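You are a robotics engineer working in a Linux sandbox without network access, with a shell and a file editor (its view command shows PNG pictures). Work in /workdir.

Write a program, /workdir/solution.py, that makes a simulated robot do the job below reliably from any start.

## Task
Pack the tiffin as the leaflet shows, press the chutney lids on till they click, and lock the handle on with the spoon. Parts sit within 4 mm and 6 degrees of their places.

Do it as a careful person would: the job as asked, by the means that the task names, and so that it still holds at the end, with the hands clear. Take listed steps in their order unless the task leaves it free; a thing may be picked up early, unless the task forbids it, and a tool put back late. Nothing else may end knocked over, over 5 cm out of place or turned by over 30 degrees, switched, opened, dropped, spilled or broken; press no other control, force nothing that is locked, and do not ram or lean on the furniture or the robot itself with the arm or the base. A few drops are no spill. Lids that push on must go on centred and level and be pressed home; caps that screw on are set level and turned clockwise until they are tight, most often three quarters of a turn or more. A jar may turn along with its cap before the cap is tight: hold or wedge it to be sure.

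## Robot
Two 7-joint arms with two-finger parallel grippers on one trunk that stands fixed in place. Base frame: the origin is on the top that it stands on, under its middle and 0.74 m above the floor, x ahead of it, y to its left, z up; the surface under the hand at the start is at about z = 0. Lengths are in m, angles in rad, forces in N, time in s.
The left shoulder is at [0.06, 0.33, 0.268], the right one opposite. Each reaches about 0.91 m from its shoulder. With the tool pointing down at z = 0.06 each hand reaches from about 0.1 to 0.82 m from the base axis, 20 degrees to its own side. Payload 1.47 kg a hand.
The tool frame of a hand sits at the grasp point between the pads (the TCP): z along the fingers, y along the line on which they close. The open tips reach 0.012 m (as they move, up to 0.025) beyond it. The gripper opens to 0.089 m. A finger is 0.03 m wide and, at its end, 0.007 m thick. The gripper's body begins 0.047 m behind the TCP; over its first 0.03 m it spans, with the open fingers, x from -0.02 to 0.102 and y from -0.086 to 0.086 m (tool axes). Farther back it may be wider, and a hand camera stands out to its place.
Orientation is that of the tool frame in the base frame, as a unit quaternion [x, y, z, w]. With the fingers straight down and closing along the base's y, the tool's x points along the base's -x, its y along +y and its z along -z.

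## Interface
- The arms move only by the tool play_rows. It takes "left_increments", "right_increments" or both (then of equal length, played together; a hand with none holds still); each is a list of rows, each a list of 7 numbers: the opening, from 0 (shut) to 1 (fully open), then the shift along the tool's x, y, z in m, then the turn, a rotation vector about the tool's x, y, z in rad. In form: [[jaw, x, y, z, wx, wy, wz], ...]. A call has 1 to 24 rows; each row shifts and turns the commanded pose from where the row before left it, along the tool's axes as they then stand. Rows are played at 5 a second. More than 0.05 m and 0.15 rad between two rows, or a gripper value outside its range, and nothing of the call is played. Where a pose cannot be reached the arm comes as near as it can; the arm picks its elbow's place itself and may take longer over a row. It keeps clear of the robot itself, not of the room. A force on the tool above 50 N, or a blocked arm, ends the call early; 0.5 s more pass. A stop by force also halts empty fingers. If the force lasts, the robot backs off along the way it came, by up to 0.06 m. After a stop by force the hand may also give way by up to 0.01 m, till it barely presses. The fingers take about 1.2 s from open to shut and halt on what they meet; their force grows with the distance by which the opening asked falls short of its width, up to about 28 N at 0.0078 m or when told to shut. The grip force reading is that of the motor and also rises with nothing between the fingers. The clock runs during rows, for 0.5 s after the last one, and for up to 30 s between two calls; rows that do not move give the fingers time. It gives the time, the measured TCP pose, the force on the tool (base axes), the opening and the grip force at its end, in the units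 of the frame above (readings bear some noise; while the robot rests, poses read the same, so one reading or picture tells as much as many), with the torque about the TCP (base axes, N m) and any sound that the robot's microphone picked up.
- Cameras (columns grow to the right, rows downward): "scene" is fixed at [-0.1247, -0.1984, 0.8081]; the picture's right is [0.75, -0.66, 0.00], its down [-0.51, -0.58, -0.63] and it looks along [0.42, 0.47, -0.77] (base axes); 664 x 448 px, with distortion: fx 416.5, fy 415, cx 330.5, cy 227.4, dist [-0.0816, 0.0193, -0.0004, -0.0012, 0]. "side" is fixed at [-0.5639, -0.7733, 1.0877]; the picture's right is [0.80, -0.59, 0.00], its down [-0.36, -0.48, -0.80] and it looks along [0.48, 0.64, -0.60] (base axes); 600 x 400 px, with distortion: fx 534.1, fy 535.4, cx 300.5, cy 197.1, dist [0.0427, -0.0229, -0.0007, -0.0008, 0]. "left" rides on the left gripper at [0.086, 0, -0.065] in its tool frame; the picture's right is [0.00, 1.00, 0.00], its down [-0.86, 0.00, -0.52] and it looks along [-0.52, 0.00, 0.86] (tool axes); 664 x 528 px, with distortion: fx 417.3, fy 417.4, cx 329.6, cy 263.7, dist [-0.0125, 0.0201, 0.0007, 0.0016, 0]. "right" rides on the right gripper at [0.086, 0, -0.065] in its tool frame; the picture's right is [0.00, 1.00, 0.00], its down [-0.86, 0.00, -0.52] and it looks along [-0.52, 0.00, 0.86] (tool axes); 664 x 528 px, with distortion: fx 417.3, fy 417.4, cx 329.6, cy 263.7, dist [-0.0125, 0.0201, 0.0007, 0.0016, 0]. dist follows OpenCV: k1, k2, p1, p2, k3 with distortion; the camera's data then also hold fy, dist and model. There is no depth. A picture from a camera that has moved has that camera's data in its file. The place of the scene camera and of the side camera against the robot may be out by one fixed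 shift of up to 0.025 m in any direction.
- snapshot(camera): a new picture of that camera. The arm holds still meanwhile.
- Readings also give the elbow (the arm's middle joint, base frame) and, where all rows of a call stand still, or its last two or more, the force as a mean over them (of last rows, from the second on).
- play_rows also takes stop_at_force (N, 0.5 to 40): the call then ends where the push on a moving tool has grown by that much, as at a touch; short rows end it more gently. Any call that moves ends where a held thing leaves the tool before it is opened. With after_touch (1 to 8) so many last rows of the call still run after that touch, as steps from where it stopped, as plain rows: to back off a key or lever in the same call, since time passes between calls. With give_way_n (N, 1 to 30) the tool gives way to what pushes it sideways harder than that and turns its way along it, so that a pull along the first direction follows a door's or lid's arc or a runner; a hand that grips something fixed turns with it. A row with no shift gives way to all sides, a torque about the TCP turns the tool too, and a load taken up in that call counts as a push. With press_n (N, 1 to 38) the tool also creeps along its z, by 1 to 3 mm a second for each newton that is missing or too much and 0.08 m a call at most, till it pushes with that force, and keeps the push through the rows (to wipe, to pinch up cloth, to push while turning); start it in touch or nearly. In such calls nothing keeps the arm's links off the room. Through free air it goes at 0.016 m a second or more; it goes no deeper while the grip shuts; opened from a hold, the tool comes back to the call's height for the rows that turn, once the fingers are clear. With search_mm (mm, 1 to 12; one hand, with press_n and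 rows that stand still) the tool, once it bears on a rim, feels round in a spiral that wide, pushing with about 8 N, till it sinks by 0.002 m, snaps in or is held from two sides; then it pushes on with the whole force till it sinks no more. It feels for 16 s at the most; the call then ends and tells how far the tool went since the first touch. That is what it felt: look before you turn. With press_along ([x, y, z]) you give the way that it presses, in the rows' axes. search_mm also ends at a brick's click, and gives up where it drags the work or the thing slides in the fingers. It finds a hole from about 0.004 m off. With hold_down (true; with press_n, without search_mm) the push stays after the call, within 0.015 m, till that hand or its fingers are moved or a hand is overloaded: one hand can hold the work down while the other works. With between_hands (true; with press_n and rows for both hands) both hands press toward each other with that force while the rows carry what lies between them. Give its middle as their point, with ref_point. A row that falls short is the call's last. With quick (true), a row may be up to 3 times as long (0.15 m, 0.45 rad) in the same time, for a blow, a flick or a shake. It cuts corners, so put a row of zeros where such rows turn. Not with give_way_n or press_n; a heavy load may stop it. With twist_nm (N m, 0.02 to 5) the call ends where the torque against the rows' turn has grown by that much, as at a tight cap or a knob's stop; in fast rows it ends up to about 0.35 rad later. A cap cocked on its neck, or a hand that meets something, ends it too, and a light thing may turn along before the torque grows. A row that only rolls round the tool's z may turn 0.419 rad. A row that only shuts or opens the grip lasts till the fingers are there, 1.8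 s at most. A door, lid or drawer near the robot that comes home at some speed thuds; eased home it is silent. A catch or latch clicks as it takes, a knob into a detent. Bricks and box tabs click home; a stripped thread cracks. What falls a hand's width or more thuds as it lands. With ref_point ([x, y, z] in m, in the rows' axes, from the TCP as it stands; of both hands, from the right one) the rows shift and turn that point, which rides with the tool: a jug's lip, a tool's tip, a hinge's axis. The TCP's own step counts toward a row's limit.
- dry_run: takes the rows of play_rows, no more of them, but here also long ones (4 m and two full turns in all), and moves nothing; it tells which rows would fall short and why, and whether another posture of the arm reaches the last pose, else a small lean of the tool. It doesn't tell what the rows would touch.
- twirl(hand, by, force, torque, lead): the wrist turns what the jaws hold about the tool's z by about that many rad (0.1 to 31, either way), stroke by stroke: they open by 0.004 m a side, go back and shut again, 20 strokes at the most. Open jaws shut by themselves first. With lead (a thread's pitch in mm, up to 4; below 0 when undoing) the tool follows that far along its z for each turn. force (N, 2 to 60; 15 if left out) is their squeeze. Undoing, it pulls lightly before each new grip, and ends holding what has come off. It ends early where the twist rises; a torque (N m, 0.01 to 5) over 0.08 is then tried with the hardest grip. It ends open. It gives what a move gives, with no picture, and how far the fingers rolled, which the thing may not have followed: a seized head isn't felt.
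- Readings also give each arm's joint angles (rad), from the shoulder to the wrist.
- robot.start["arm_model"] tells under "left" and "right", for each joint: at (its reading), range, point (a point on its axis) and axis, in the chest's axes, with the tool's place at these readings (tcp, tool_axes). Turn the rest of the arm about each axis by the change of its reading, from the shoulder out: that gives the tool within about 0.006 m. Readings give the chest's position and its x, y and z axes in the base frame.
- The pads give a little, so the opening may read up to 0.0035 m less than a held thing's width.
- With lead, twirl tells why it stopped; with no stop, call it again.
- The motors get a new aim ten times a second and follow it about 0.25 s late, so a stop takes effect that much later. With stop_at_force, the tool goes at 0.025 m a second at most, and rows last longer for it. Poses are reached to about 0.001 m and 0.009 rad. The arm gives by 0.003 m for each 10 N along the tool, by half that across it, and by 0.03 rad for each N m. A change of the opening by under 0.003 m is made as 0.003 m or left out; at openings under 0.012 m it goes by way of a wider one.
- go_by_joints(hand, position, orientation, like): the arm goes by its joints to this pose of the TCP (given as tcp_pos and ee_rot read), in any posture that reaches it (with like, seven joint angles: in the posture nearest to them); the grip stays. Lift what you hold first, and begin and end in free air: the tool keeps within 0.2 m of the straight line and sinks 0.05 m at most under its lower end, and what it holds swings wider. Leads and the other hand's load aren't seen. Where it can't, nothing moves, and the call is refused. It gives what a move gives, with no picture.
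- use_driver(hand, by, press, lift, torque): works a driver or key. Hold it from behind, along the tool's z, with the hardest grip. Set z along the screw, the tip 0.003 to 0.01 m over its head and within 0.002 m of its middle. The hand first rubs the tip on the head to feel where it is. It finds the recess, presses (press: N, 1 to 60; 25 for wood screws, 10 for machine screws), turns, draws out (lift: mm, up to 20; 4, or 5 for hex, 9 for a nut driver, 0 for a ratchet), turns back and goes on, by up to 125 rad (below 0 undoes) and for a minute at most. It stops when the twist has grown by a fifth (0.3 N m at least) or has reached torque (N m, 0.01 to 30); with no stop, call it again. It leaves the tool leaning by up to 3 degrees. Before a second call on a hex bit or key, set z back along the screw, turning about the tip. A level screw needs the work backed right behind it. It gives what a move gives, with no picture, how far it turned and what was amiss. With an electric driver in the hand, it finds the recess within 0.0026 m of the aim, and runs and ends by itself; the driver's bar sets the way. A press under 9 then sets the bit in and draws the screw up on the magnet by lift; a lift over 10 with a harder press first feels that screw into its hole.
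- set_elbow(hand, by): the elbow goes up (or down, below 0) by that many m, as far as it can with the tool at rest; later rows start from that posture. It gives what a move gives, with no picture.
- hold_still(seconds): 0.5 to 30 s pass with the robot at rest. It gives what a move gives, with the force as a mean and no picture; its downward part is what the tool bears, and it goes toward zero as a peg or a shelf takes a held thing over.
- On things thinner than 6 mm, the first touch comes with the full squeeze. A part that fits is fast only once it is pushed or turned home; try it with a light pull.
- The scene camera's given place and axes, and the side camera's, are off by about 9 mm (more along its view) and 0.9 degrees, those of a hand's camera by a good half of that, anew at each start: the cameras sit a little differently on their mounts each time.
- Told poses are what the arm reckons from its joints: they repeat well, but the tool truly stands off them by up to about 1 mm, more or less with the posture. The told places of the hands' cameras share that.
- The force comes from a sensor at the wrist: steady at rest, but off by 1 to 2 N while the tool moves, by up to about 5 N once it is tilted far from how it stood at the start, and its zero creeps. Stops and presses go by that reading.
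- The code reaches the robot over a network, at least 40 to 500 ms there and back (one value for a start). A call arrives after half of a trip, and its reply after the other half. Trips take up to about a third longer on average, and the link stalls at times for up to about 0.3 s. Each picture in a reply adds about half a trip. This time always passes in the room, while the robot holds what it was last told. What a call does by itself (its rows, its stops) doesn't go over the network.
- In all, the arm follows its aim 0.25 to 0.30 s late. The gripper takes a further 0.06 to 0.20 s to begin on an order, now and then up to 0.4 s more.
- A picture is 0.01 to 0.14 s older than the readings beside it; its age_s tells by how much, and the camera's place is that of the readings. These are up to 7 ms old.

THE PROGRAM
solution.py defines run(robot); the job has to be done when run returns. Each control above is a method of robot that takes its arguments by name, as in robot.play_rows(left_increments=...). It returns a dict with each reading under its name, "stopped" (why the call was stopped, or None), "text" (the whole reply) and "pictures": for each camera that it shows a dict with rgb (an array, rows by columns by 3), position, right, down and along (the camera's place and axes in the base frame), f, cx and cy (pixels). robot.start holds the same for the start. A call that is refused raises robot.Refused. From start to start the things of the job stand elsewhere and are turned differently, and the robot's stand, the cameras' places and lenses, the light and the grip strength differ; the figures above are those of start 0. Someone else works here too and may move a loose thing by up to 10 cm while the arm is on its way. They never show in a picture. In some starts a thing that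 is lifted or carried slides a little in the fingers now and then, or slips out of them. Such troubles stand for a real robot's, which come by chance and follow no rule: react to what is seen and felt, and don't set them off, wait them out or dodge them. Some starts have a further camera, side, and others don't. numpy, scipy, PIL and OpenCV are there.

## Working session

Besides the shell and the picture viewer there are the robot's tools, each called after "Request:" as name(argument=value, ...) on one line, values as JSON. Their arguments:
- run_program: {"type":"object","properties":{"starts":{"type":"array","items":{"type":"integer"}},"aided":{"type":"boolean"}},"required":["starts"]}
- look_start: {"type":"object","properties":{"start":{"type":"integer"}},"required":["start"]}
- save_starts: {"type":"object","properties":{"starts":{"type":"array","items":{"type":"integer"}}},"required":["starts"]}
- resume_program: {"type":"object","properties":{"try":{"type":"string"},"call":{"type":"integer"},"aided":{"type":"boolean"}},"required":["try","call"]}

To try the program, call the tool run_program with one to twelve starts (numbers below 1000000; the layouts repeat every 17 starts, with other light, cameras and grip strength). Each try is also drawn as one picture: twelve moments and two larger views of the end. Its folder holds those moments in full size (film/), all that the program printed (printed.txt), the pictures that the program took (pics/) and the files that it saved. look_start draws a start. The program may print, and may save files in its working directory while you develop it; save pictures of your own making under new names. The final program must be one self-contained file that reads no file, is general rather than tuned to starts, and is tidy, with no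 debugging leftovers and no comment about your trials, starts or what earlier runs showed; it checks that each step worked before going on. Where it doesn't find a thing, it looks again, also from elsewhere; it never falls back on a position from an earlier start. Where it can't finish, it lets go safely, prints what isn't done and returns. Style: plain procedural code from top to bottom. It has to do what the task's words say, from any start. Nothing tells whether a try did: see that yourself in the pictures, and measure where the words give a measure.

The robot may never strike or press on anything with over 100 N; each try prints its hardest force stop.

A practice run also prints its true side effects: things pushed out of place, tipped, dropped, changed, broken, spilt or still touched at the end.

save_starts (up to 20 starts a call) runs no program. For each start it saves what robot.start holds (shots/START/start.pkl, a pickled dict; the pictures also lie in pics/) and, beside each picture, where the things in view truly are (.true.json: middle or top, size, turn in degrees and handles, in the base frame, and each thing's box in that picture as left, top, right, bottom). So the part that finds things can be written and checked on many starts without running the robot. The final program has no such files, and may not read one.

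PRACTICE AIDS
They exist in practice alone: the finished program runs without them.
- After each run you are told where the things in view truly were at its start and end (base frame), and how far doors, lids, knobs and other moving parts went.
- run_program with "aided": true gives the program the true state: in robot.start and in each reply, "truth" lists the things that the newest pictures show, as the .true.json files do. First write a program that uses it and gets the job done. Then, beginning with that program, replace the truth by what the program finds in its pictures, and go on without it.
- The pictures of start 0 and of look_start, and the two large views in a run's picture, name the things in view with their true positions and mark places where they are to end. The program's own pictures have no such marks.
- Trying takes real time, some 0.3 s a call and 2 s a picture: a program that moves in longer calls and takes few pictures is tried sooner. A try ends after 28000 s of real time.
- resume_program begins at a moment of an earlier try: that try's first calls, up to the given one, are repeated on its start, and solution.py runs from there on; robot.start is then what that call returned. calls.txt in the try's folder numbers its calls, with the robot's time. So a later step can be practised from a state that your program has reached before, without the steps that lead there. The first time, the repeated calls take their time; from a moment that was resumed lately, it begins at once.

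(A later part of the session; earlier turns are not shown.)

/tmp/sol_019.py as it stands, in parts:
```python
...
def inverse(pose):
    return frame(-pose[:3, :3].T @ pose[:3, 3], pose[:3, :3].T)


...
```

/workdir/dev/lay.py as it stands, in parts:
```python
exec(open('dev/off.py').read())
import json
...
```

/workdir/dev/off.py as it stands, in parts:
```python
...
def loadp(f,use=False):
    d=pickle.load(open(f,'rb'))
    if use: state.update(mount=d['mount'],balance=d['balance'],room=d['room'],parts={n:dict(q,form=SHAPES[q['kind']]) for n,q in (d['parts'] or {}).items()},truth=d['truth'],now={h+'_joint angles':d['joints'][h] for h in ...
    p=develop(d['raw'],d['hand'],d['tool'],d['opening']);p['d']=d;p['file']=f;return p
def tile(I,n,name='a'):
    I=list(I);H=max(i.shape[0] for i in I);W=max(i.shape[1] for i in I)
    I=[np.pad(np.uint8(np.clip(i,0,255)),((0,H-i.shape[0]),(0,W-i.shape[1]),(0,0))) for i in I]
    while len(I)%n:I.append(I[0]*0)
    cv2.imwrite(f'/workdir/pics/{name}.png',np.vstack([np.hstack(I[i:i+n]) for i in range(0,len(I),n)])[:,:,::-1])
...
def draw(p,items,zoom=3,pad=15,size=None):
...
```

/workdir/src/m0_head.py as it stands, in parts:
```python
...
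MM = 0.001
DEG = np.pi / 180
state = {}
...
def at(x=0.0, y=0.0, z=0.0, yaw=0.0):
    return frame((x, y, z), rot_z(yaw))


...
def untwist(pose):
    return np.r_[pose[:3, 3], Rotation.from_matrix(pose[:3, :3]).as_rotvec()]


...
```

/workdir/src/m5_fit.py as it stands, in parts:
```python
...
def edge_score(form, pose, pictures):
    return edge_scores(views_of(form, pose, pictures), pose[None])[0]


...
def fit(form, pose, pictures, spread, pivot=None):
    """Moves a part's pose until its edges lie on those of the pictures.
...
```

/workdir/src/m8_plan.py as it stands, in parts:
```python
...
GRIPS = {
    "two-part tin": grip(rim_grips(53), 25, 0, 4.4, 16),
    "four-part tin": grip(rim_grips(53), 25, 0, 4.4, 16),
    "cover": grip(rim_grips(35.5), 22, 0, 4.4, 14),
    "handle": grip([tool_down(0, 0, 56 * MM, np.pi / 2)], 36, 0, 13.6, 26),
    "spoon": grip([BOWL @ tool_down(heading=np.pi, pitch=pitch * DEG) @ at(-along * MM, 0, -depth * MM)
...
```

```bash
cd /workdir && cat dev/lg.sh; f() { grep -v -E "^\S+   (go|route|picture)" | sed -E 's/ +/ /g; s/y0.0 //' | cut -c1-190; }; echo 22; sed -n '/pick second roll/,$p' runs/023_start22/log.txt | grep -v "  search" | f | head -48; echo 21; grep -v -E "search|glide" runs/023_start21/log.txt | f | sed -n '1,200p' | grep -v -E "found|mount" | grep -v -E "inspect" | head -60
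```

```text
#!/bin/bash
# lg.sh run_start t0 t1 [exclude-pattern]
awk -v a=$2 -v b=$3 '{t=substr($1,2)+0; if(t>=a&&t<=b)print}' /workdir/runs/$1/log.txt | grep -v "${4:- go \| picture \|found\| glide \[}" | sed -e 's/the force on the tool changed by as much as was asked; the commanded pose now lies on the row.s line, as far along as the tool got/FORCE/' -e 's/  */ /g' | cut -c1-230
22
[379.8] track second roll 0.84 moved [ 0.3 0.5 0. -0. -0. -0.4] true [ 0. -0.6 0.1] y-0.2 t0/0 pick second roll
[381.6] glide [ 204.1 -108.4 72.4] [-0.6 0.1 -1.5 -0. 2. -0.5] [ 0.2 -0.3 0.1] 0.0416
[385.2] REBASE [0.1 0.4 1.9]
[386.1] glide [ 204.1 -108.4 37.4] [-0.2 -0. 0.6 -0. 2. -0.5] [ 0.1 -0.7 -0.2] 0.0416
[390.4] grip 0.0253 0.0253 2.0 [ 0.1 -0.9 0.2]
[399.3] glide [ 204.1 -108.4 224.5] [-0.3 0.8 -1.7 2. 2. -0.5] [ 0.2 -0.6 -0.5] 0.0253
[404.0] glide [253.3 98.4 221.5] [-0.3 0.3 -0.3 1.3 1.5 -4.6] [ 0.2 -0.6 -0.3] 0.0253
[405.2] hold second roll 0.76 off grip [ 0.5 0.3 0.8 -0. -17.8 2.7] true [ 0.4 -0. 0.2] y-0.1 t0/1 0.0253
[405.2] track lower tin 0.95 moved [-0.3 -0.3 -0. -0. -0. 3.5] true [-0.1 0.1 -0.2] y-0.2 t0/0 hold second roll
[406.4] glide [253. 98.5 224. ] [ 0.2 0.1 -0.8 1.3 1.5 -1.1] [ 0.3 -0.7 -0.6] 0.0253
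[408.1] said play_rows heard: thud
[408.1] said play_rows stopped in row 6 (right hand): the held thing left the tool; the commanded pose is now the measured one
[408.1] glide stop [ -0.1 -0.1 104.5] [-0.1 -0.6 0.2]
[410.0] glide [252.9 98.4 224.5] [ 0.2 0. -0.5 -0. -0. 0. ] [ 0.1 -0.9 -0.4] 0.0243
[410.9] glide [253. 98.5 221.5] [ 0.3 0.2 -0.3 1.3 1.5 -1.1] [ 0.1 -0.9 -0.1] 0.024
[412.1] hold second roll 0.02 off grip [ 3.1 1.8 0.9 0. -53.3 8.8] true [ -10.6 5.1 -177.6] y-1.7 t31/3 0.024
[413.3] glide [253. 98.5 224.5] [-0.1 0.2 -0.7 1.3 1.5 -1.1] [ 0.2 -0.8 0.1] 0.0243
[414.4] ! FAILED second roll [-1.4 -6.9 0.8] y-1.2 t31/0
[425.9] glide [ 204.1 -108.4 77.4] [ 0.3 -0.8 0.8 -2. -4. -0.5] [ 0.5 -0.5 0.4] 0.024
[429.4] glide [ 204.1 -108.4 41.4] [ 0.2 -0.3 0.8 -2. -2. -0.5] [ 0.5 -0.6 0.2] 0.024
[432.6] glide [ 204.1 -108.4 33.9] [ 0.3 -0.2 0.3 -2. -2. -0.5] [ 0.4 -0.8 0. ] 0.024
[432.6] lowered second roll 0 -3.8 [ 0.4 -0.8 0. ]
[443.1] glide [ 204.1 -108.4 224.5] [ 0.6 -0.7 1.1 0. -2. -0.5] [ 0.5 -0.6 -0.3] 0.0312
[555.5] ! search second roll 1 0.76 [0.2895 0.1116 0.0099] [0.5 0.5 0.1] y-0.8 t0/0
[555.5] ! search second roll 1 0.65 [0.2495 0.1029 0.004 ] [4.5 4.1 7. ] y0.2 t31/0
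[571.4] track carrier 0.7 moved [-0. -0.1 0.1 0. -0. -1. ] true [-0.5 -0. 0.6] y-0.3 t0/0 inspect
[571.4] track lower tin 0.96 moved [-0.1 0.1 -0. -0. -0. 2. ] true [-1.2 -0.7 -0.3] y-0.2 t0/0 inspect
[571.4] track first roll 0.8 moved [ 0.2 0.1 -0. 0. -0. -4.6] true [-0.9 -0.5 -0.3] y-0.1 t0/0 inspect
[571.4] ! second roll r seen [ 3.3 -2.9 -6.2] true [-0.1 -6.2 1. ] y-1.0 t31/0
[571.4] plan second roll inf None None None False
[571.4] ! no way second roll
[571.4] ! second roll r seen [ 3.3 -2.9 -6.2] true [-0.1 -6.2 1. ] y-1.0 t31/0
[571.4] plan second roll inf None None None False
21
[47.2] room [np.float64(0.684), np.float64(0.6080000000000013), [(np.float64(0.496), np.float64(-0.904), np.float64(-0.4439999999999996)), (np.float64(0.496), np.float64(-0.09999999999999931
[140.2] ! route right 0 None
[140.2] ! route right 1 None
[175.9] plan lower tin 0.9 right [ 1.1774 0.6065 0. 1.1526 0. 1.3824 -0.1488] [ 1.4411 0.0286 0. 1.9613 -0. 1.1517 -1.8713] False
[217.9] plan lower tin 0.9 right [ 1.1774 0.6065 0. 1.1526 0. 1.3824 -0.1488] [ 1.4401 0.0263 0. 1.964 -0. 1.1513 -1.8761] False
[241.8] track lower tin -0.0 moved [-3.9 -3.7 -0. 0. -0. -8.4] true [-65.1 -23.5 -0.6] y0.5 t0/0 pick lower tin
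[297.5] ! lower tin r seen [149.3 234. -4. ] true [150. 234.5 -4. ] y66.0 t0/0
[297.5] plan lower tin 1.4 left [-0.0087 -0.8795 0. 2.6855 0. 1.3356 1.3165] [ 1.2994 -0.5731 -0. 2.5147 -0. 1.2001 1.4748] False
[321.5] plan lower tin 1.1 left [-0.0087 -0.8795 0. 2.6855 0. 1.3356 1.3165] [ 1.3002 -0.5773 -0. 2.5175 0. 1.2015 1.4762] False
[339.7] track lower tin 0.85 moved [-0.7 -0.5 -0. 0. 0. -4.4] true [ 0.7 0.8 -0.7] y0.3 t0/0 pick lower tin
[350.9] grip 0.0 0.0043 25.8 [1. 0.1 0.7]
[365.4] hold lower tin 0.73 off grip [ 0.8 -0.4 0.5 8.2 -15.7 2.2] true [-1.4 0.4 0.5] y-0.2 t0/1 0.0043
[365.4] track carrier 0.69 moved [ 0.2 -0.1 0. 0. -0. -3.7] true [-0.5 -1.5 0.2] y0.1 t0/0 hold lower tin
[387.4] REBASE [-0.2 -0.1 2.8]
[388.9] said play_rows stopped in row 3 (left hand): the force on the tool changed by as much as was asked; the commanded pose now lies on the row's line, as far along as the tool got
[388.9] lowered lower tin 0 -0.8 [1. 0.1 1.2]
[410.3] ! lower tin l seen [ 0.1 0.6 -0. ] true [0. 0. 0.] t0/0
[410.3] plan first roll 3.2 right [ 1.0435 -0.5517 -0. 2.5566 0. 1.1367 0.8351] [ 1.4158 -0.0734 -0. 2.134 -0. 1.0809 -1.8917] False
[431.2] plan first roll 2.9 right [ 1.0435 -0.5517 -0. 2.5566 0. 1.1367 0.8351] [ 1.4143 -0.077 -0. 2.1379 0. 1.0806 1.2475] False
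[448.8] track first roll 0.8 moved [ 0.2 0.5 0. -0. -0. -3.1] true [ 0.1 -0.2 0.1] y0.2 t0/0 pick first roll
[459.4] grip 0.0253 0.0251 1.6 [0.3 0.2 0.4]
[468.6] REBASE [-0.2 -0.3 3.3]
[476.8] hold first roll 0.67 off grip [-0.6 0. 0.6 -0. 6.6 0.4] true [ 0.8 -0. -1.6] y0.4 t0/0 0.0251
[476.8] track lower tin 0.92 moved [ 0.1 0. -0. -0. -0. -12.2] true [-0.6 -0.3 -0.2] y1.1 t0/0 hold first roll
[487.0] hold first roll 0.67 off grip [-1. 0.5 1.2 0. -2.4 -2.3] true [ 0.6 -0.3 -0.4] y0.3 t0/0 0.0251
[487.0] track lower tin 0.86 moved [-0.1 -0.1 0. 0. -0. -4.3] true [-0.5 -0.2 -0.2] y1.4 t0/0 hold first roll
[492.5] lowered first roll 0 0.7 [ 0. -0.3 -0.2]
[513.5] ! first roll r seen [ 1.1 0.3 -0. ] true [1.3 0.1 0. ] y-1.0 t0/0
[513.5] plan second roll 4.0 right [ 0.8887 -0.7158 -0. 2.6584 0. 1.1989 -2.5473] [ 1.3843 -0.1963 -0. 2.2616 0. 1.0764 1.2152] False
[534.4] track second roll 0.85 moved [ 0.2 -0.3 0. 0. -0. -1.1] true [-0.7 0.5 0.3] y0.2 t0/0 pick second roll
[545.3] grip 0.0253 0.0251 2.4 [-0.3 -0.2 0.5]
[563.5] hold second roll 0.75 off grip [-0.7 0.5 2.4 0. -8.4 1. ] true [ 0.5 -0.9 -0.4] y0.3 t0/0 0.0251
[563.5] track lower tin 0.92 moved [ 0. 0. 0. -0. 0. 1.8] true [-0.6 -0.2 -0.3] y0.2 t0/0 hold second roll
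[573.5] hold second roll 0.74 off grip [-2.6 0.1 3.3 -0. -2.3 -2.1] true [ 0.6 -0.4 -0.2] y0.3 t0/0 0.0251
[573.5] track lower tin 0.8 moved [ 0.1 -0. 0. -0. -0. -0.8] true [-0.7 -0.2 -0.3] y0.3 t0/0 hold second roll
[579.3] said play_rows stopped in row 15 (right hand): the force on the tool changed by as much as was asked; the commanded pose now lies on the row's line, as far along as the tool got
[579.3] lowered second roll 0 1.9 [-0.5 -0.7 0.8]
[600.3] ! second roll r seen [-0.8 -0.8 -0. ] true [-0.3 -0.2 0. ] y-2.0 t0/0
[600.3] plan middle tin 3.0 left [ 0.0005 -0.5558 -0.4837 2.4453 2.8763 -1.2109 -2.3533] [ 2.8938 -0.3607 -1.3089 2.0616 2.7674 -1.2021 -1.2323] False
[621.5] plan middle tin 2.7 left [ 0.0005 -0.5558 -0.4837 2.4453 2.8763 -1.2109 -2.3533] [ 2.8822 -0.3607 -1.2968 2.0665 2.7687 -1.2014 -1.2288] False
[629.6] said dry_run left hand would fall short: row 2 (row 2: joint 1 at its end (1 is at the shoulder); short by 0.068 m and 0.0 rad; another posture of the arm reaches the last pose)
[629.6] plan middle tin 2.7 left [ 0.0005 -0.5558 -0.4837 2.4453 2.8763 -1.2109 -2.3533] [ 2.0272 -0.5423 -0.5042 2.4319 2.8716 -1.2075 1.853 ] False
[653.4] track middle tin 0.86 moved [ 0.1 0.5 -0. 0. 0. -5.9] true [ 0.1 0.3 -1. ] y0.6 t0/0 pick middle tin
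[659.2] REBASE [-0.1 0.4 -2. ]
[665.8] grip 0.0 0.0043 25.8 [0.2 0. 0.4]
[685.3] hold middle tin 0.77 off grip [ 2.8 2.1 -0.3 9. -45.8 12.1] true [-1.5 -1.8 -0.6] y-1.4 t0/3 0.0043
[685.3] track carrier 0.57 moved [-0.1 0.3 0. 0. -0. -3.6] true [ 0.1 -1.3 0.3] y0.5 t0/0 hold middle tin
[690.1] said play_rows stopped in row 10 (left hand): the force on the tool changed by as much as was asked; the commanded pose now lies on the row's line, as far along as the tool got
[690.1] lowered middle tin 0 122.0 [0.2 0.1 0. ]
[694.0] said play_rows stopped in row 5 (left hand): the force on the tool changed by as much as was asked; the commanded pose now lies on the row's line, as far along as the tool got
[694.0] lowered middle tin 1 121.1 [ 0. 0.4 -0.5]
[698.1] said play_rows stopped in row 5 (left hand): the force on the tool changed by as much as was asked; the commanded pose now lies on the row's line, as far along as the tool got
[698.1] lowered middle tin -1 119.5 [0.1 0.4 0.1]
[703.7] said play_rows stopped in row 13 (left hand): the force on the tool changed by as much as was asked; the commanded pose now lies on the row's line, as far along as the tool got
[703.7] lowered middle tin 2 98.3 [-0.3 0.2 -0.3]
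[707.7] said play_rows stopped in row 5 (left hand): the force on the tool changed by as much as was asked; the commanded pose now lies on the row's line, as far along as the tool got
[707.7] lowered middle tin -2 97.9 [0.2 0.2 0.5]
[711.7] said play_rows stopped in row 4 (left hand): the force on the tool changed by as much as was asked; the commanded pose now lies on the row's line, as far along as the tool got
[711.7] lowered middle tin 3 98.3 [-1. -0.2 -0.1]
[715.7] said play_rows stopped in row 4 (left hand): the force on the tool changed by as much as was asked; the commanded pose now lies on the row's line, as far along as the tool got
```

```bash
cd /workdir && grep -h -E "hold (lower|middle|upper) tin [0-9]|hold (cover|handle) [0-9]" runs/0{18,19,23}_start*/log.txt | sed -E 's/ +/ /g' | cut -d' ' -f3- | cut -c1-110; grep "picture.*hold middle" runs/023_start21/log.txt; dev/lg.sh 023_start21 715 800 | grep -v FORCE | cut -c1-150 | head -30; cat src/m3*.py | sed -n 1,95p
```

```text
lower tin 0.83 off grip [-1.3 0.6 -1.2 4.4 21.8 7.4] true [ 0.9 -0.7 1.2] y0.5 t1/1 0.0048
middle tin 0.82 off grip [ 0.1 1. -0.9 2.3 -0.5 16.3] true [ 0.6 -0.8 -0.1] y0.1 t0/0 0.0043
lower tin 0.76 off grip [ 0.3 1.1 -0.7 10. 15.5 4.3] true [-0. -1.2 0.7] y0.6 t0/1 0.0043
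middle tin 0.75 off grip [ -2.7 1.6 -0.6 3.2 29.6 -31.5] true [ 2.4 -1.1 0.6] y1.5 t0/2 0.0043
upper tin 0.86 off grip [ 1.1 0.6 -0.4 6.4 1.2 8.4] true [-1.3 -0.2 1.4] y-0.2 t0/0 0.0043
lower tin 0.83 off grip [ -1. 1.2 -0.8 9.9 -3.7 -12.1] true [ 1.4 -0.5 0.8] y-0.3 t0/1 0.0043
middle tin 0.84 off grip [-0.9 1.2 -0.7 11. -0.3 -1.3] true [ 1.3 -0.6 0.7] y0.2 t0/1 0.0043
lower tin 0.86 off grip [-0.6 0.8 0.1 2.4 -3.8 -8. ] true [ 1.3 -0.5 -0.1] y-0.0 t0/0 0.0043
middle tin 0.83 off grip [-0.3 0.4 -0.5 4.9 -6.1 -5. ] true [1.4 0.5 0.4] y0.2 t0/0 0.0043
lower tin 0.73 off grip [ 0.4 0.8 0.3 13.9 -12.9 3.8] true [-0.2 0. -0.3] y-0.3 t1/1 0.0043
middle tin 0.73 off grip [ 0.1 1. 0.5 3.6 -14. 6.6] true [ 0.3 -1. -0.5] y-0.2 t0/1 0.0043
upper tin 0.76 off grip [ 1.4 -0.9 -0.8 7.2 -6.2 3.2] true [-1.3 1.6 1.8] y0.2 t0/1 0.0043
lower tin 0.72 off grip [-0.2 2.6 -1.6 9.1 -4. 9.7] true [-0.1 -2.2 -1.4] y-0.0 t0/1 0.0045
middle tin 0.68 off grip [ 2. -0.2 -0. 6. -15.1 -7.9] true [-1.4 1.1 0. ] y-1.0 t0/1 0.0045
upper tin 0.72 off grip [ 0. -0.5 -0.5 4.7 5.1 -11.8] true [0.2 1.2 0.5] y-0.3 t0/0 0.0045
lower tin 0.81 off grip [ 0.5 1.3 -1. 5. -7.5 12. ] true [-0.1 -0.5 0. ] y0.1 t0/1 0.0043
middle tin 0.67 off grip [ 0.7 0.6 -0.8 6.8 -2.6 -0.9] true [-0.6 -0.1 -0.2] y0.3 t0/0 0.0043
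upper tin 0.87 off grip [ 0. 1.9 -0.5 6.9 -9.5 -5.2] true [-0. -0.9 0.5] y-0.4 t0/1 0.0043
lower tin 0.7 off grip [ 1.2 1.1 -0.8 10.2 -13.2 17.4] true [-0.1 -1.2 0.8] y-0.3 t0/1 0.0043
lower tin 0.81 off grip [ -1.1 1.1 -1.4 9.6 -0.5 -14.3] true [ 1.3 -0.3 1.4] y-0.0 t0/1 0.0043
lower tin 0.74 off grip [ 0.1 1. -1.4 6.9 -5.3 1.4] true [ 0.5 -0.6 -0.6] y-0.7 t0/0 0.0043
middle tin 0.84 off grip [ 0.6 1. -0.4 4.3 -8.3 17.2] true [-1.1 -0.1 0.4] y-0.6 t0/1 0.0043
upper tin 0.83 off grip [-0.2 0.8 -0.3 7.1 -5.1 22.8] true [ 0.9 -0.3 -0.7] y-0.1 t0/1 0.0049
lower tin 0.74 off grip [ 0.8 -0.9 0.6 -3.1 -3.8 4. ] true [-0.6 0.1 0.4] y-0.0 t0/0 0.0043
lower tin 0.75 off grip [ 0.2 0.8 -1.2 7.5 -11.4 5.6] true [-1.3 -0.3 0.2] y0.3 t1/1 0.0045
middle tin 0.71 off grip [ 0.7 0.1 -1.5 10.6 -5. 11. ] true [-0.1 -0.3 0.5] y-0.3 t0/1 0.0045
upper tin 0.74 off grip [ 0.6 -0.1 -0.6 4.2 1.7 -14.9] true [-0.1 0.7 0.6] y0.1 t0/0 0.0045
lower tin 0.84 off grip [-1.7 1. -1.8 11. 22.4 3.6] true [ 1.2 -0.9 0.8] y0.7 t1/1 0.0048
middle tin 0.69 off grip [ 0.3 0.8 -1.3 16.2 -3.5 -1.6] true [-0.2 0.2 0.3] y0.4 t1/1 0.0043
upper tin 0.88 off grip [ 0.3 1.8 -0.2 16.1 -7.8 -2.9] true [-0.4 -1. 0.3] y-0.6 t1/1 0.0048
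lower tin 0.74 off grip [ -2.6 0.7 -0.1 -1.4 27.9 -19.2] true [ 2.6 -0.1 0.2] y0.8 t1/2 0.0043
middle tin 0.79 off grip [ 1.7 0.8 -1. 8.5 6.1 10.7] true [-1.5 -0.2 1. ] y-0.3 t0/1 0.0043
middle tin 0.75 off grip [ 1.7 -0.1 0.3 0.4 9. 9.3] true [-1.7 -0.6 0.7] y-0.2 t0/1 0.0043
upper tin 0.85 off grip [ 2.2 0.3 -1. 12. -7.9 18.6] true [-2. -0.5 1. ] y-0.3 t0/1 0.0043
cover 0.72 off grip [ 1.4 1.2 -0.6 6.7 -12.2 30.3] true [-0.5 -0.6 -0.3] y-0.7 t1/1 0.0043
handle 0.9 off grip [-0. -0.7 0.6 7.8 -2.7 -3. ] true [ 0.7 0.7 -0.1] y0.4 t0/0 0.0136
lower tin 0.64 off grip [ 0.5 1.7 -0. 11.5 -5.9 -10.7] true [-0.8 -0.4 0. ] y-0.3 t1/1 0.0043
middle tin 0.81 off grip [-1.2 0.5 -0.3 6.1 4.1 -4.2] true [ 1. -0.6 1.3] y0.5 t0/0 0.0043
upper tin 0.89 off grip [-0.8 1.1 -1.3 10.3 -5.5 3.2] true [ 0.9 -0.2 1.3] y0.2 t0/1 0.0043
cover 0.55 off grip [-0.8 1. -1.9 9.2 -3. 15.8] true [0.6 0.1 0.9] y-1.4 t1/1 0.0043
handle 0.92 off grip [ 0.5 0.7 -0.6 11.9 1.8 -5. ] true [ 0. -0.4 1.2] y-0.3 t0/1 0.0137
lower tin 0.8 off grip [ -1.8 2.4 -1.3 23.6 -2.7 -12.6] true [ 2.3 -1.7 -1.7] y0.1 t1/1 0.0049
middle tin 0.83 off grip [-0.6 0.4 -0.7 9.8 14.4 8.4] true [-0.5 0.1 0.7] y0.1 t1/1 0.0049
upper tin 0.79 off grip [-0.2 0.8 -0.9 10.8 -1.7 12.7] true [-0.1 0.2 -0.1] y-0.4 t1/1 0.0049
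lower tin 0.73 off grip [ 0.8 -0.4 0.5 8.2 -15.7 2.2] true [-1.4 0.4 0.5] y-0.2 t0/1 0.0043
middle tin 0.77 off grip [ 2.8 2.1 -0.3 9. -45.8 12.1] true [-1.5 -1.8 -0.6] y-1.4 t0/3 0.0043
middle tin 0.72 off grip [-0.6 1.9 -0. 3.5 23.8 3.7] true [-0.8 -1.4 -0. ] y-0.9 t6/4 0.0043
lower tin 0.83 off grip [ 1.6 0.8 -0.7 5.1 -49.9 2.9] true [-0.8 -0.9 0.8] y-0.5 t2/3 0.0048
[685.3]   picture 59 left hold middle tin
[720.9]   picture 60 left hold middle tin
[715.7] glide stop [-0.3 0.3 93.9] [0.1 0.9 1.2]
[715.7] lowered middle tin -3 97.9 [0.1 0.9 1.2]
[720.9] hold middle tin 0.72 off grip [-0.6 1.9 -0. 3.5 23.8 3.7] true [-0.8 -1.4 -0. ] y-0.9 t6/4 0.0043
[720.9] track carrier 0.67 moved [ 4.1 -0.5 0. -0. 0. -4.4] true [-9.6 2.5 0.3] y-0.4 t0/0 hold middle tin
[727.4] glide stop [-0.6 -0.4 95.3] [ 0.1 -0.2 -0.2]
[727.4] lowered middle tin 0 99.3 [ 0.1 -0.2 -0.2]
[731.4] glide stop [-0.4 -0.1 93.8] [-0.5 0. 0.6]
[731.4] lowered middle tin 1 97.8 [-0.5 0. 0.6]
[735.2] glide stop [-0.5 0.1 94.1] [-0.4 0.3 -0.2]
[735.2] lowered middle tin -1 98.1 [-0.4 0.3 -0.2]
[739.1] glide stop [-0.5 -0. 94.2] [-0.6 0.1 -0.3]
[739.1] lowered middle tin 2 98.2 [-0.6 0.1 -0.3]
[743.0] glide stop [-0.1 0.2 94.2] [ 0. 0.1 -0.4]
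[743.0] lowered middle tin -2 98.2 [ 0. 0.1 -0.4]
[747.0] glide stop [-0.8 -0.3 93.9] [-1.2 0.1 -0.2]
[747.0] lowered middle tin 3 97.9 [-1.2 0.1 -0.2]
[751.1] glide stop [-0.1 0.1 93.9] [ 0.1 0.3 -0.2]
[751.1] lowered middle tin -3 97.9 [ 0.1 0.3 -0.2]
[755.1] ! FAILED middle tin [ -4.4 2.8 -44.2] y1.3 t0/0
[755.1] route left 0 1
[774.4] glide stop [-0.2 0.2 7.7] [-0.3 0.2 0.7]
[774.4] lowered middle tin 0 4.2 [-0.3 0.2 0.7]
[779.6] glide stop [-0.2 0.2 7.7] [-0.6 0.3 0.4]
[779.6] lowered middle tin 1 4.2 [-0.6 0.3 0.4]
[784.5] glide stop [-0.5 0.4 7.7] [-0.1 0.5 0.8]
[784.5] lowered middle tin -1 4.2 [-0.1 0.5 0.8]
[789.5] glide stop [-0. 0.4 8.2] [ 0.1 0.1 -0.6]
[789.5] lowered middle tin 2 4.7 [ 0.1 0.1 -0.6]
[794.7] glide stop [-0.2 0.3 7.3] [-0.5 0.2 0.2]
[794.7] lowered middle tin -2 3.8 [-0.5 0.2 0.2]


# ---------------------------------------------------------------- pictures

WOOD = np.array([0.45, 0.33, 0.22])
ROOM_BOX = (0, 1.0, -0.9, 1.2)
ROOM_STEP = 0.004


def finger_hulls(opening):
    """Convex pieces of the two fingers, as corner points in the tool frame."""
    half, tip = opening / 2, tip_reach(opening)
    boxes = [((-0.0155, 0.0155), (half - 0.0005, half + 0.0075), (tip - 0.045, tip + 0.0005)),
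             ((-0.01, 0.01), (half, half + 0.014), (tip - 0.045, tip - 0.008)),
             ((-0.01, 0.01), (half, half + 0.021), (tip - 0.08, tip - 0.033)),
             ((-0.008, 0.008), (half, half + 0.05), (tip - 0.08, tip - 0.05))]
    return [np.array(list(itertools.product(*box))) * (1, side, 1) for box in boxes for side in (1, -1)]


def develop(raw, hand, tool, opening):
    """Turns a camera's reply into a picture that knows where it was taken from."""
    turn = Rotation.from_matrix(np.c_[raw["right"], raw["down"], raw["along"]])
    picture = {"hand": hand, "tool": tool, "opening": opening, "raw": np.asarray(raw["rgb"], np.uint8),
               "told": frame(raw["position"], turn.as_matrix()), "dist": np.array(raw.get("dist", np.zeros(5)), float),
               "lens": np.array([[raw["f"], 0, raw["cx"]], [0, raw.get("fy", raw["f"]), raw["cy"]], [0, 0, 1]])}
    correct(picture)
    return picture


def correct(picture):
    """Applies what is known of the camera's mount and colour cast, and masks the fingers."""
    hand = picture["hand"]
    picture["pose"] = picture["told"] @ twist(state["mount"][hand])
    picture["rgb"] = cv2.GaussianBlur(picture["raw"] * np.float32(state["balance"][hand]), (0, 0), 0.7)
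    picture["field"] = edge_field(picture["rgb"], 6)
    picture["seen"] = np.zeros(picture["raw"].shape[:2], np.uint8)
    picture["seen"][3:-3, 3:-3] = 1
    picture["seen"] = masked(picture, [moved(picture["tool"], hull) for hull in finger_hulls(picture["opening"])])["seen"]


def take_picture(hand):
    call("hold_still", seconds=0.5)
    reply = call("snapshot", camera=hand)
    keep(reply["pictures"][hand], reply, hand, state.get("tag", ""))  #DBG
    return develop(reply["pictures"][hand], hand, tool_now(hand), opening_now(hand))


def project(picture, points):
    """Pixel coordinates of points in the base frame."""
    local = (points - picture["pose"][:3, 3]) @ picture["pose"][:3, :3]
    depth = np.maximum(local[..., 2], 0.004)
    x, y = local[..., 0] / depth, local[..., 1] / depth
    k1, k2, p1, p2, k3 = picture["dist"]
    a, b = np.clip(x, -1.1, 1.1), np.clip(y, -1.1, 1.1)
    r2 = a * a + b * b
    gain = 1 + r2 * (k1 + r2 * (k2 + r2 * k3))
    lens = picture["lens"]
    return np.stack([lens[0, 0] * (x * gain + 2 * p1 * a * b + p2 * (r2 + 2 * a * a)) + lens[0, 2],
                     lens[1, 1] * (y * gain + p1 * (r2 + 2 * b * b) + 2 * p2 * a * b) + lens[1, 2]], axis=-1)


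def rays(picture, pixels):
    """Directions through pixels, in the camera's own axes."""
    flat = cv2.undistortPoints(np.array(pixels, float).reshape(-1, 1, 2), picture["lens"], picture["dist"])
    return np.c_[flat.reshape(-1, 2), np.ones(len(flat))]


def sample(image, pixels):
    """Image values at a list or a table of pixel positions; zero outside the image."""
    table = np.float32(pixels).reshape(-1, pixels.shape[-2], 2)
    return cv2.remap(image, table, None, cv2.INTER_LINEAR).reshape(pixels.shape[:-1] + image.shape[2:])


def outline(picture, points):
    return cv2.convexHull(np.int32(np.round(np.clip(project(picture, points), -20000, 20000))))


def masked(picture, hulls, window=None):
    """The picture without what lies behind some convex bodies, or outside a convex window."""
    seen = picture["seen"].copy()
    if window is not None:
        seen &= cv2.erode(cv2.fillConvexPoly(np.zeros_like(seen), outline(picture, window), 1), np.ones((5, 5)))
    for hull in hulls:
        cv2.fillConvexPoly(seen, outline(picture, hull), 0)
        cv2.polylines(seen, [outline(picture, hull)], True, 0, 6)
    return dict(picture, seen=seen)


def shares(rgb):
    return rgb / (rgb.sum(axis=-1, keepdims=True) + 1e-3)


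def level_grid(box, height, step):
    """Points of a level rectangle (x from, x to, y from, y to); rows run along y and columns along x."""
    x, y = np.meshgrid(np.arange(box[0], box[1], step), np.arange(box[2], box[3], step))
```

```bash
cd /workdir && grep -H "picture.*hold lower" runs/023_start{22,17}/log.txt; cat > /tmp/v.py <<'E'
exec(open('dev/off.py').read())
I=[]
for f,n in [(a,b) for a,b in zip(sys.argv[1::2],sys.argv[2::2])]:
    p=loadp(f,True);q=state['parts'][n]
    tool=p['d']['aim']
    G=max(GRIPS[q['kind']]['tools'],key=lambda g:edge_score(q['form'],fit(q['form'],tool@inverse(g),[p],[.001]*3+[.01]*3),[p]))
    nom=tool@inverse(G)
    pose=fit(q['form'],nom,[p],np.r_[np.array([2,1,.7])*MM,np.array([1,2,1])*DEG],tool@at(z=0.015))
    print(edge_score(q['form'],nom,[p]),edge_score(q['form'],pose,[p]),untwist(inverse(nom)@pose)*1000,state['mount'][p['hand']]*1000)
    I.append(draw(p,[(q['kind'],nom),(q['kind'],pose)],size=800,pad=10))
tile(I,2)
E
python3 /tmp/v.py runs/023_start21/p059.pkl "middle tin" runs/023_start22/p033.pkl "lower tin"
```

```text
runs/023_start22/log.txt:[243.4]   picture 33 right hold lower tin
runs/023_start17/log.txt:[277.2]   picture 33 left hold lower tin
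0.19715827199284067 0.7653049119516975 [  2.8016   2.0538  -0.2601   9.0307 -45.8162  12.0545] [-2.3274  3.2861  4.2383 -5.3909 -0.3959 -3.65  ]
0.4373442210737459 0.8279935733694471 [  1.5882   0.8401  -0.6735   5.075  -49.9311   2.8798] [ -1.5003   1.7288  -5.3373 -10.3996   5.5872  -6.3144]
```

View /workdir/pics/a.png

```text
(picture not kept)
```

```bash
cd /workdir && grep -E "green (lid|pot)|touch|press|heard|red pot" runs/023_start20/log.txt | sed -n '/plan red lid/,$p' | grep -v picture | sed -E 's/ +/ /g; s/y0.0 //' | cut -c1-150 | head -48; echo; grep -E "track carrier.*inspect" runs/023_start19/log.txt | sed -E 's/ +/ /g' | awk '{printf "%s %s %s %s|", $1,$6,$7,$8}'; echo; grep -E "FAILED|left the|thud|lowered .* -?[1-9] |poke" runs/023_start1[89]/log.txt | sed -E 's/ +/ /g' | cut -c10-170
```

```text
[203.6] [ 0.2 0.3|[287.4] [-0. -0.2 -0.3|[304.6] [-0.7 -1.2 0.9|[386.6] [ 0.1 -0.1|[463.0] [ 0. 0.2|[483.1] [ 0.5 1.2|[564.2] [ 0.6 2.7|[586.7] [-1.3 -0.8 0.3|[666.1] [ 0. 0.1|[751.4] [-0.2 -0.3 0.2|[869.7] [ 0.3 0.2|[973.5] [ 0.1 0.1|[994.4] [ 0.5 1.1|[1064.8] [ 0.2 3.4|[1133.3] [ 0.1 -0.|[1170.6] [ 0.1 0.|[1208.3] [-0.1 0.1 0.3|[1278.4] [-0.2 -0. -0.2|[1315.7] [ 0.1 -0.|[1353.1] [-0. 0.3 -0.1|[1436.9] [ 0. -0.1|[1497.9] [-0. -0.1 -0.1|[1573.7] [0.1 0.2 0.1|[1607.8] [-0.1 -0.2 -0.|[1671.7] [ 0.1 -0.1|[1724.1] [ 0.2 0.1|[1862.1] [-4. 0. 0.|[1943.7] [-0.3 -0.1 -0.1|
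start18/log.txt:[519.9] lowered middle tin 1 3.7 [-0.2 0.6 -0.1]
start18/log.txt:[523.6] lowered middle tin -1 3.5 [ 0.1 -0.2 -0.2]
start18/log.txt:[527.5] lowered middle tin 2 3.4 [-0.4 0.7 -0.3]
start18/log.txt:[531.4] lowered middle tin -2 3.3 [-0.4 0. -0.3]
start18/log.txt:[535.2] lowered middle tin 3 3.4 [-0.2 0.9 -0.2]
start18/log.txt:[539.2] lowered middle tin -3 3.0 [ 0.1 -0.2 -0.2]
start18/log.txt:[555.1] lowered middle tin 1 122.6 [ 0.2 0.2 -0.6]
start18/log.txt:[558.4] lowered middle tin -1 121.4 [ 0.1 0.2 -0.9]
start18/log.txt:[561.6] lowered middle tin 2 120.9 [-0.3 0.6 0.1]
start18/log.txt:[576.9] lowered middle tin -2 1.0 [0.1 0.2 0.1]
start18/log.txt:[794.9] lowered red lid 1 7.2 [0.2 0.1 0.4]
start18/log.txt:[798.0] lowered red lid -1 6.9 [0.3 0.2 0.2]
start18/log.txt:[801.1] lowered red lid 2 8.3 [0.1 0.7 0.3]
start18/log.txt:[804.3] lowered red lid -2 7.7 [ 0.5 0.3 -0.3]
start18/log.txt:[807.3] lowered red lid 3 9.0 [0. 0.4 0.2]
start18/log.txt:[810.4] lowered red lid -3 8.8 [0.2 0.4 0. ]
start18/log.txt:[832.1] lowered red lid 1 8.3 [0.4 0.2 0. ]
start18/log.txt:[835.1] lowered red lid -1 7.7 [0.3 0.5 0. ]
start18/log.txt:[838.2] lowered red lid 2 9.4 [0.4 0.7 0.6]
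start18/log.txt:[841.3] lowered red lid -2 8.7 [0.1 0.2 0. ]
start18/log.txt:[844.3] lowered red lid 3 10.2 [0.3 0.2 0.2]
start18/log.txt:[847.6] lowered red lid -3 7.9 [0.6 0.2 0.3]
start18/log.txt:[853.8] ! FAILED red lid None
start18/log.txt:[873.1] lowered red lid 1 4.0 [0.2 0.5 0.7]
start18/log.txt:[877.2] lowered red lid -1 4.0 [-0.2 0.2 0.7]
start18/log.txt:[880.0] lowered red lid 2 3.4 [0.3 0.1 0.1]
start18/log.txt:[884.4] lowered red lid -2 3.1 [0.1 0.6 0.8]
start18/log.txt:[888.8] lowered red lid 3 3.3 [0.1 0.4 0.6]
start18/log.txt:[892.6] lowered red lid -3 2.8 [0.3 0.1 0.2]
start18/log.txt:[1599.4] said play_rows stopped in row 3 (left hand): the held thing left the tool; the commanded pose is now the measured one
start18/log.txt:[1743.2] said play_rows stopped in row 3 (left hand): the held thing left the tool; the commanded pose is now the measured one
start18/log.txt:[2220.7] poke 0.0645 0.3 0 True [ 0.5 0.1 -0.3] [-0.1 -1. 0.6] y0.2 t1/0
start18/log.txt:[2232.0] poke -0.0615 0.3 0 True [ 0.3 0.2 -0.2] [-1.1 -0.7 0.6] y0.2 t1/0
start19/log.txt:[410.6] said play_rows stopped in row 3 (right hand): the held thing left the tool; the commanded pose is now the measured one
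start19/log.txt:[1049.1] lowered upper tin 1 1.6 [-0.8 0.9 0.4]
start19/log.txt:[1378.6] said play_rows stopped in row 3 (left hand): the held thing left the tool; the commanded pose is now the measured one
start19/log.txt:[1388.2] ! FAILED third laddu [ 1.6 -42.7 -0.3] y0.0 t35/0
start19/log.txt:[1658.0] lowered cover 1 1.5 [-1.3 1. -0.3]
start19/log.txt:[1766.2] poke 0.0645 0.3 0 True [-1.3 1.4 -1.3] [-1.3 -0.3 1.1] y0.6 t0/0
start19/log.txt:[1774.4] poke -0.0615 0.3 0 False [-1.2 1.2 -0.9] [-1. 0.1 2.6] y0.6 t2/0
start19/log.txt:[1777.9] poke -0.0615 1.8 0 False [-1.6 1.3 -1. ] [-0.7 -0.2 4. ] y0.7 t2/0
start19/log.txt:[1781.8] poke -0.0615 -1.2 0 False [-1.6 1.4 -1. ] [-0.4 -0.1 2.5] y0.6 t2/0
start19/log.txt:[1785.8] poke -0.0615 3.3 0 False [-0.8 1.7 -1.2] [-0.6 -0.6 4.6] y0.7 t3/0
start19/log.txt:[1789.8] poke -0.0615 -2.7 0 False [-1.6 1.8 -1.1] [-1. -0.4 2.1] y0.6 t1/0
start19/log.txt:[1793.9] poke -0.0615 4.8 0 False [-1.2 1.5 -1.1] [-1. -0.1 5.7] y0.7 t4/0
start19/log.txt:[1797.9] poke -0.0615 6.3 0 False [-1.6 1.2 -1. ] [-0.5 -0.6 6.5] y0.7 t4/0
start19/log.txt:[1802.1] poke -0.0615 2 3 False [-1.7 1.3 -1. ] [-1.1 1.3 4. ] y-0.4 t3/0
start19/log.txt:[1806.3] poke -0.0615 2 -3 False [-0.9 1.9 -1.2] [-1.2 -1.8 3.8] y1.5 t3/0
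start19/log.txt:[1815.0] ! FAILED spoon [154.8 -0.7 5. ] y1.5 t2/0
start19/log.txt:[1905.3] poke 0.0645 0.3 0 False [-1.4 1.2 -1.5] [-1.3 -0.4 0.7] y-0.2 t0/0
start19/log.txt:[1910.5] poke 0.0645 1.8 0 True [-1.1 1.3 -1.6] [-0.6 -0.1 1.4] y-0.3 t0/0
start19/log.txt:[1921.0] poke -0.0615 0.3 0 False [-1.2 1.4 -1.2] [-0.6 0.2 1.3] y-0.3 t0/0
start19/log.txt:[1926.3] poke -0.0615 1.8 0 True [-1. 1.4 -0.9] [-0.4 -0.2 2.4] y-0.3 t1/0
```

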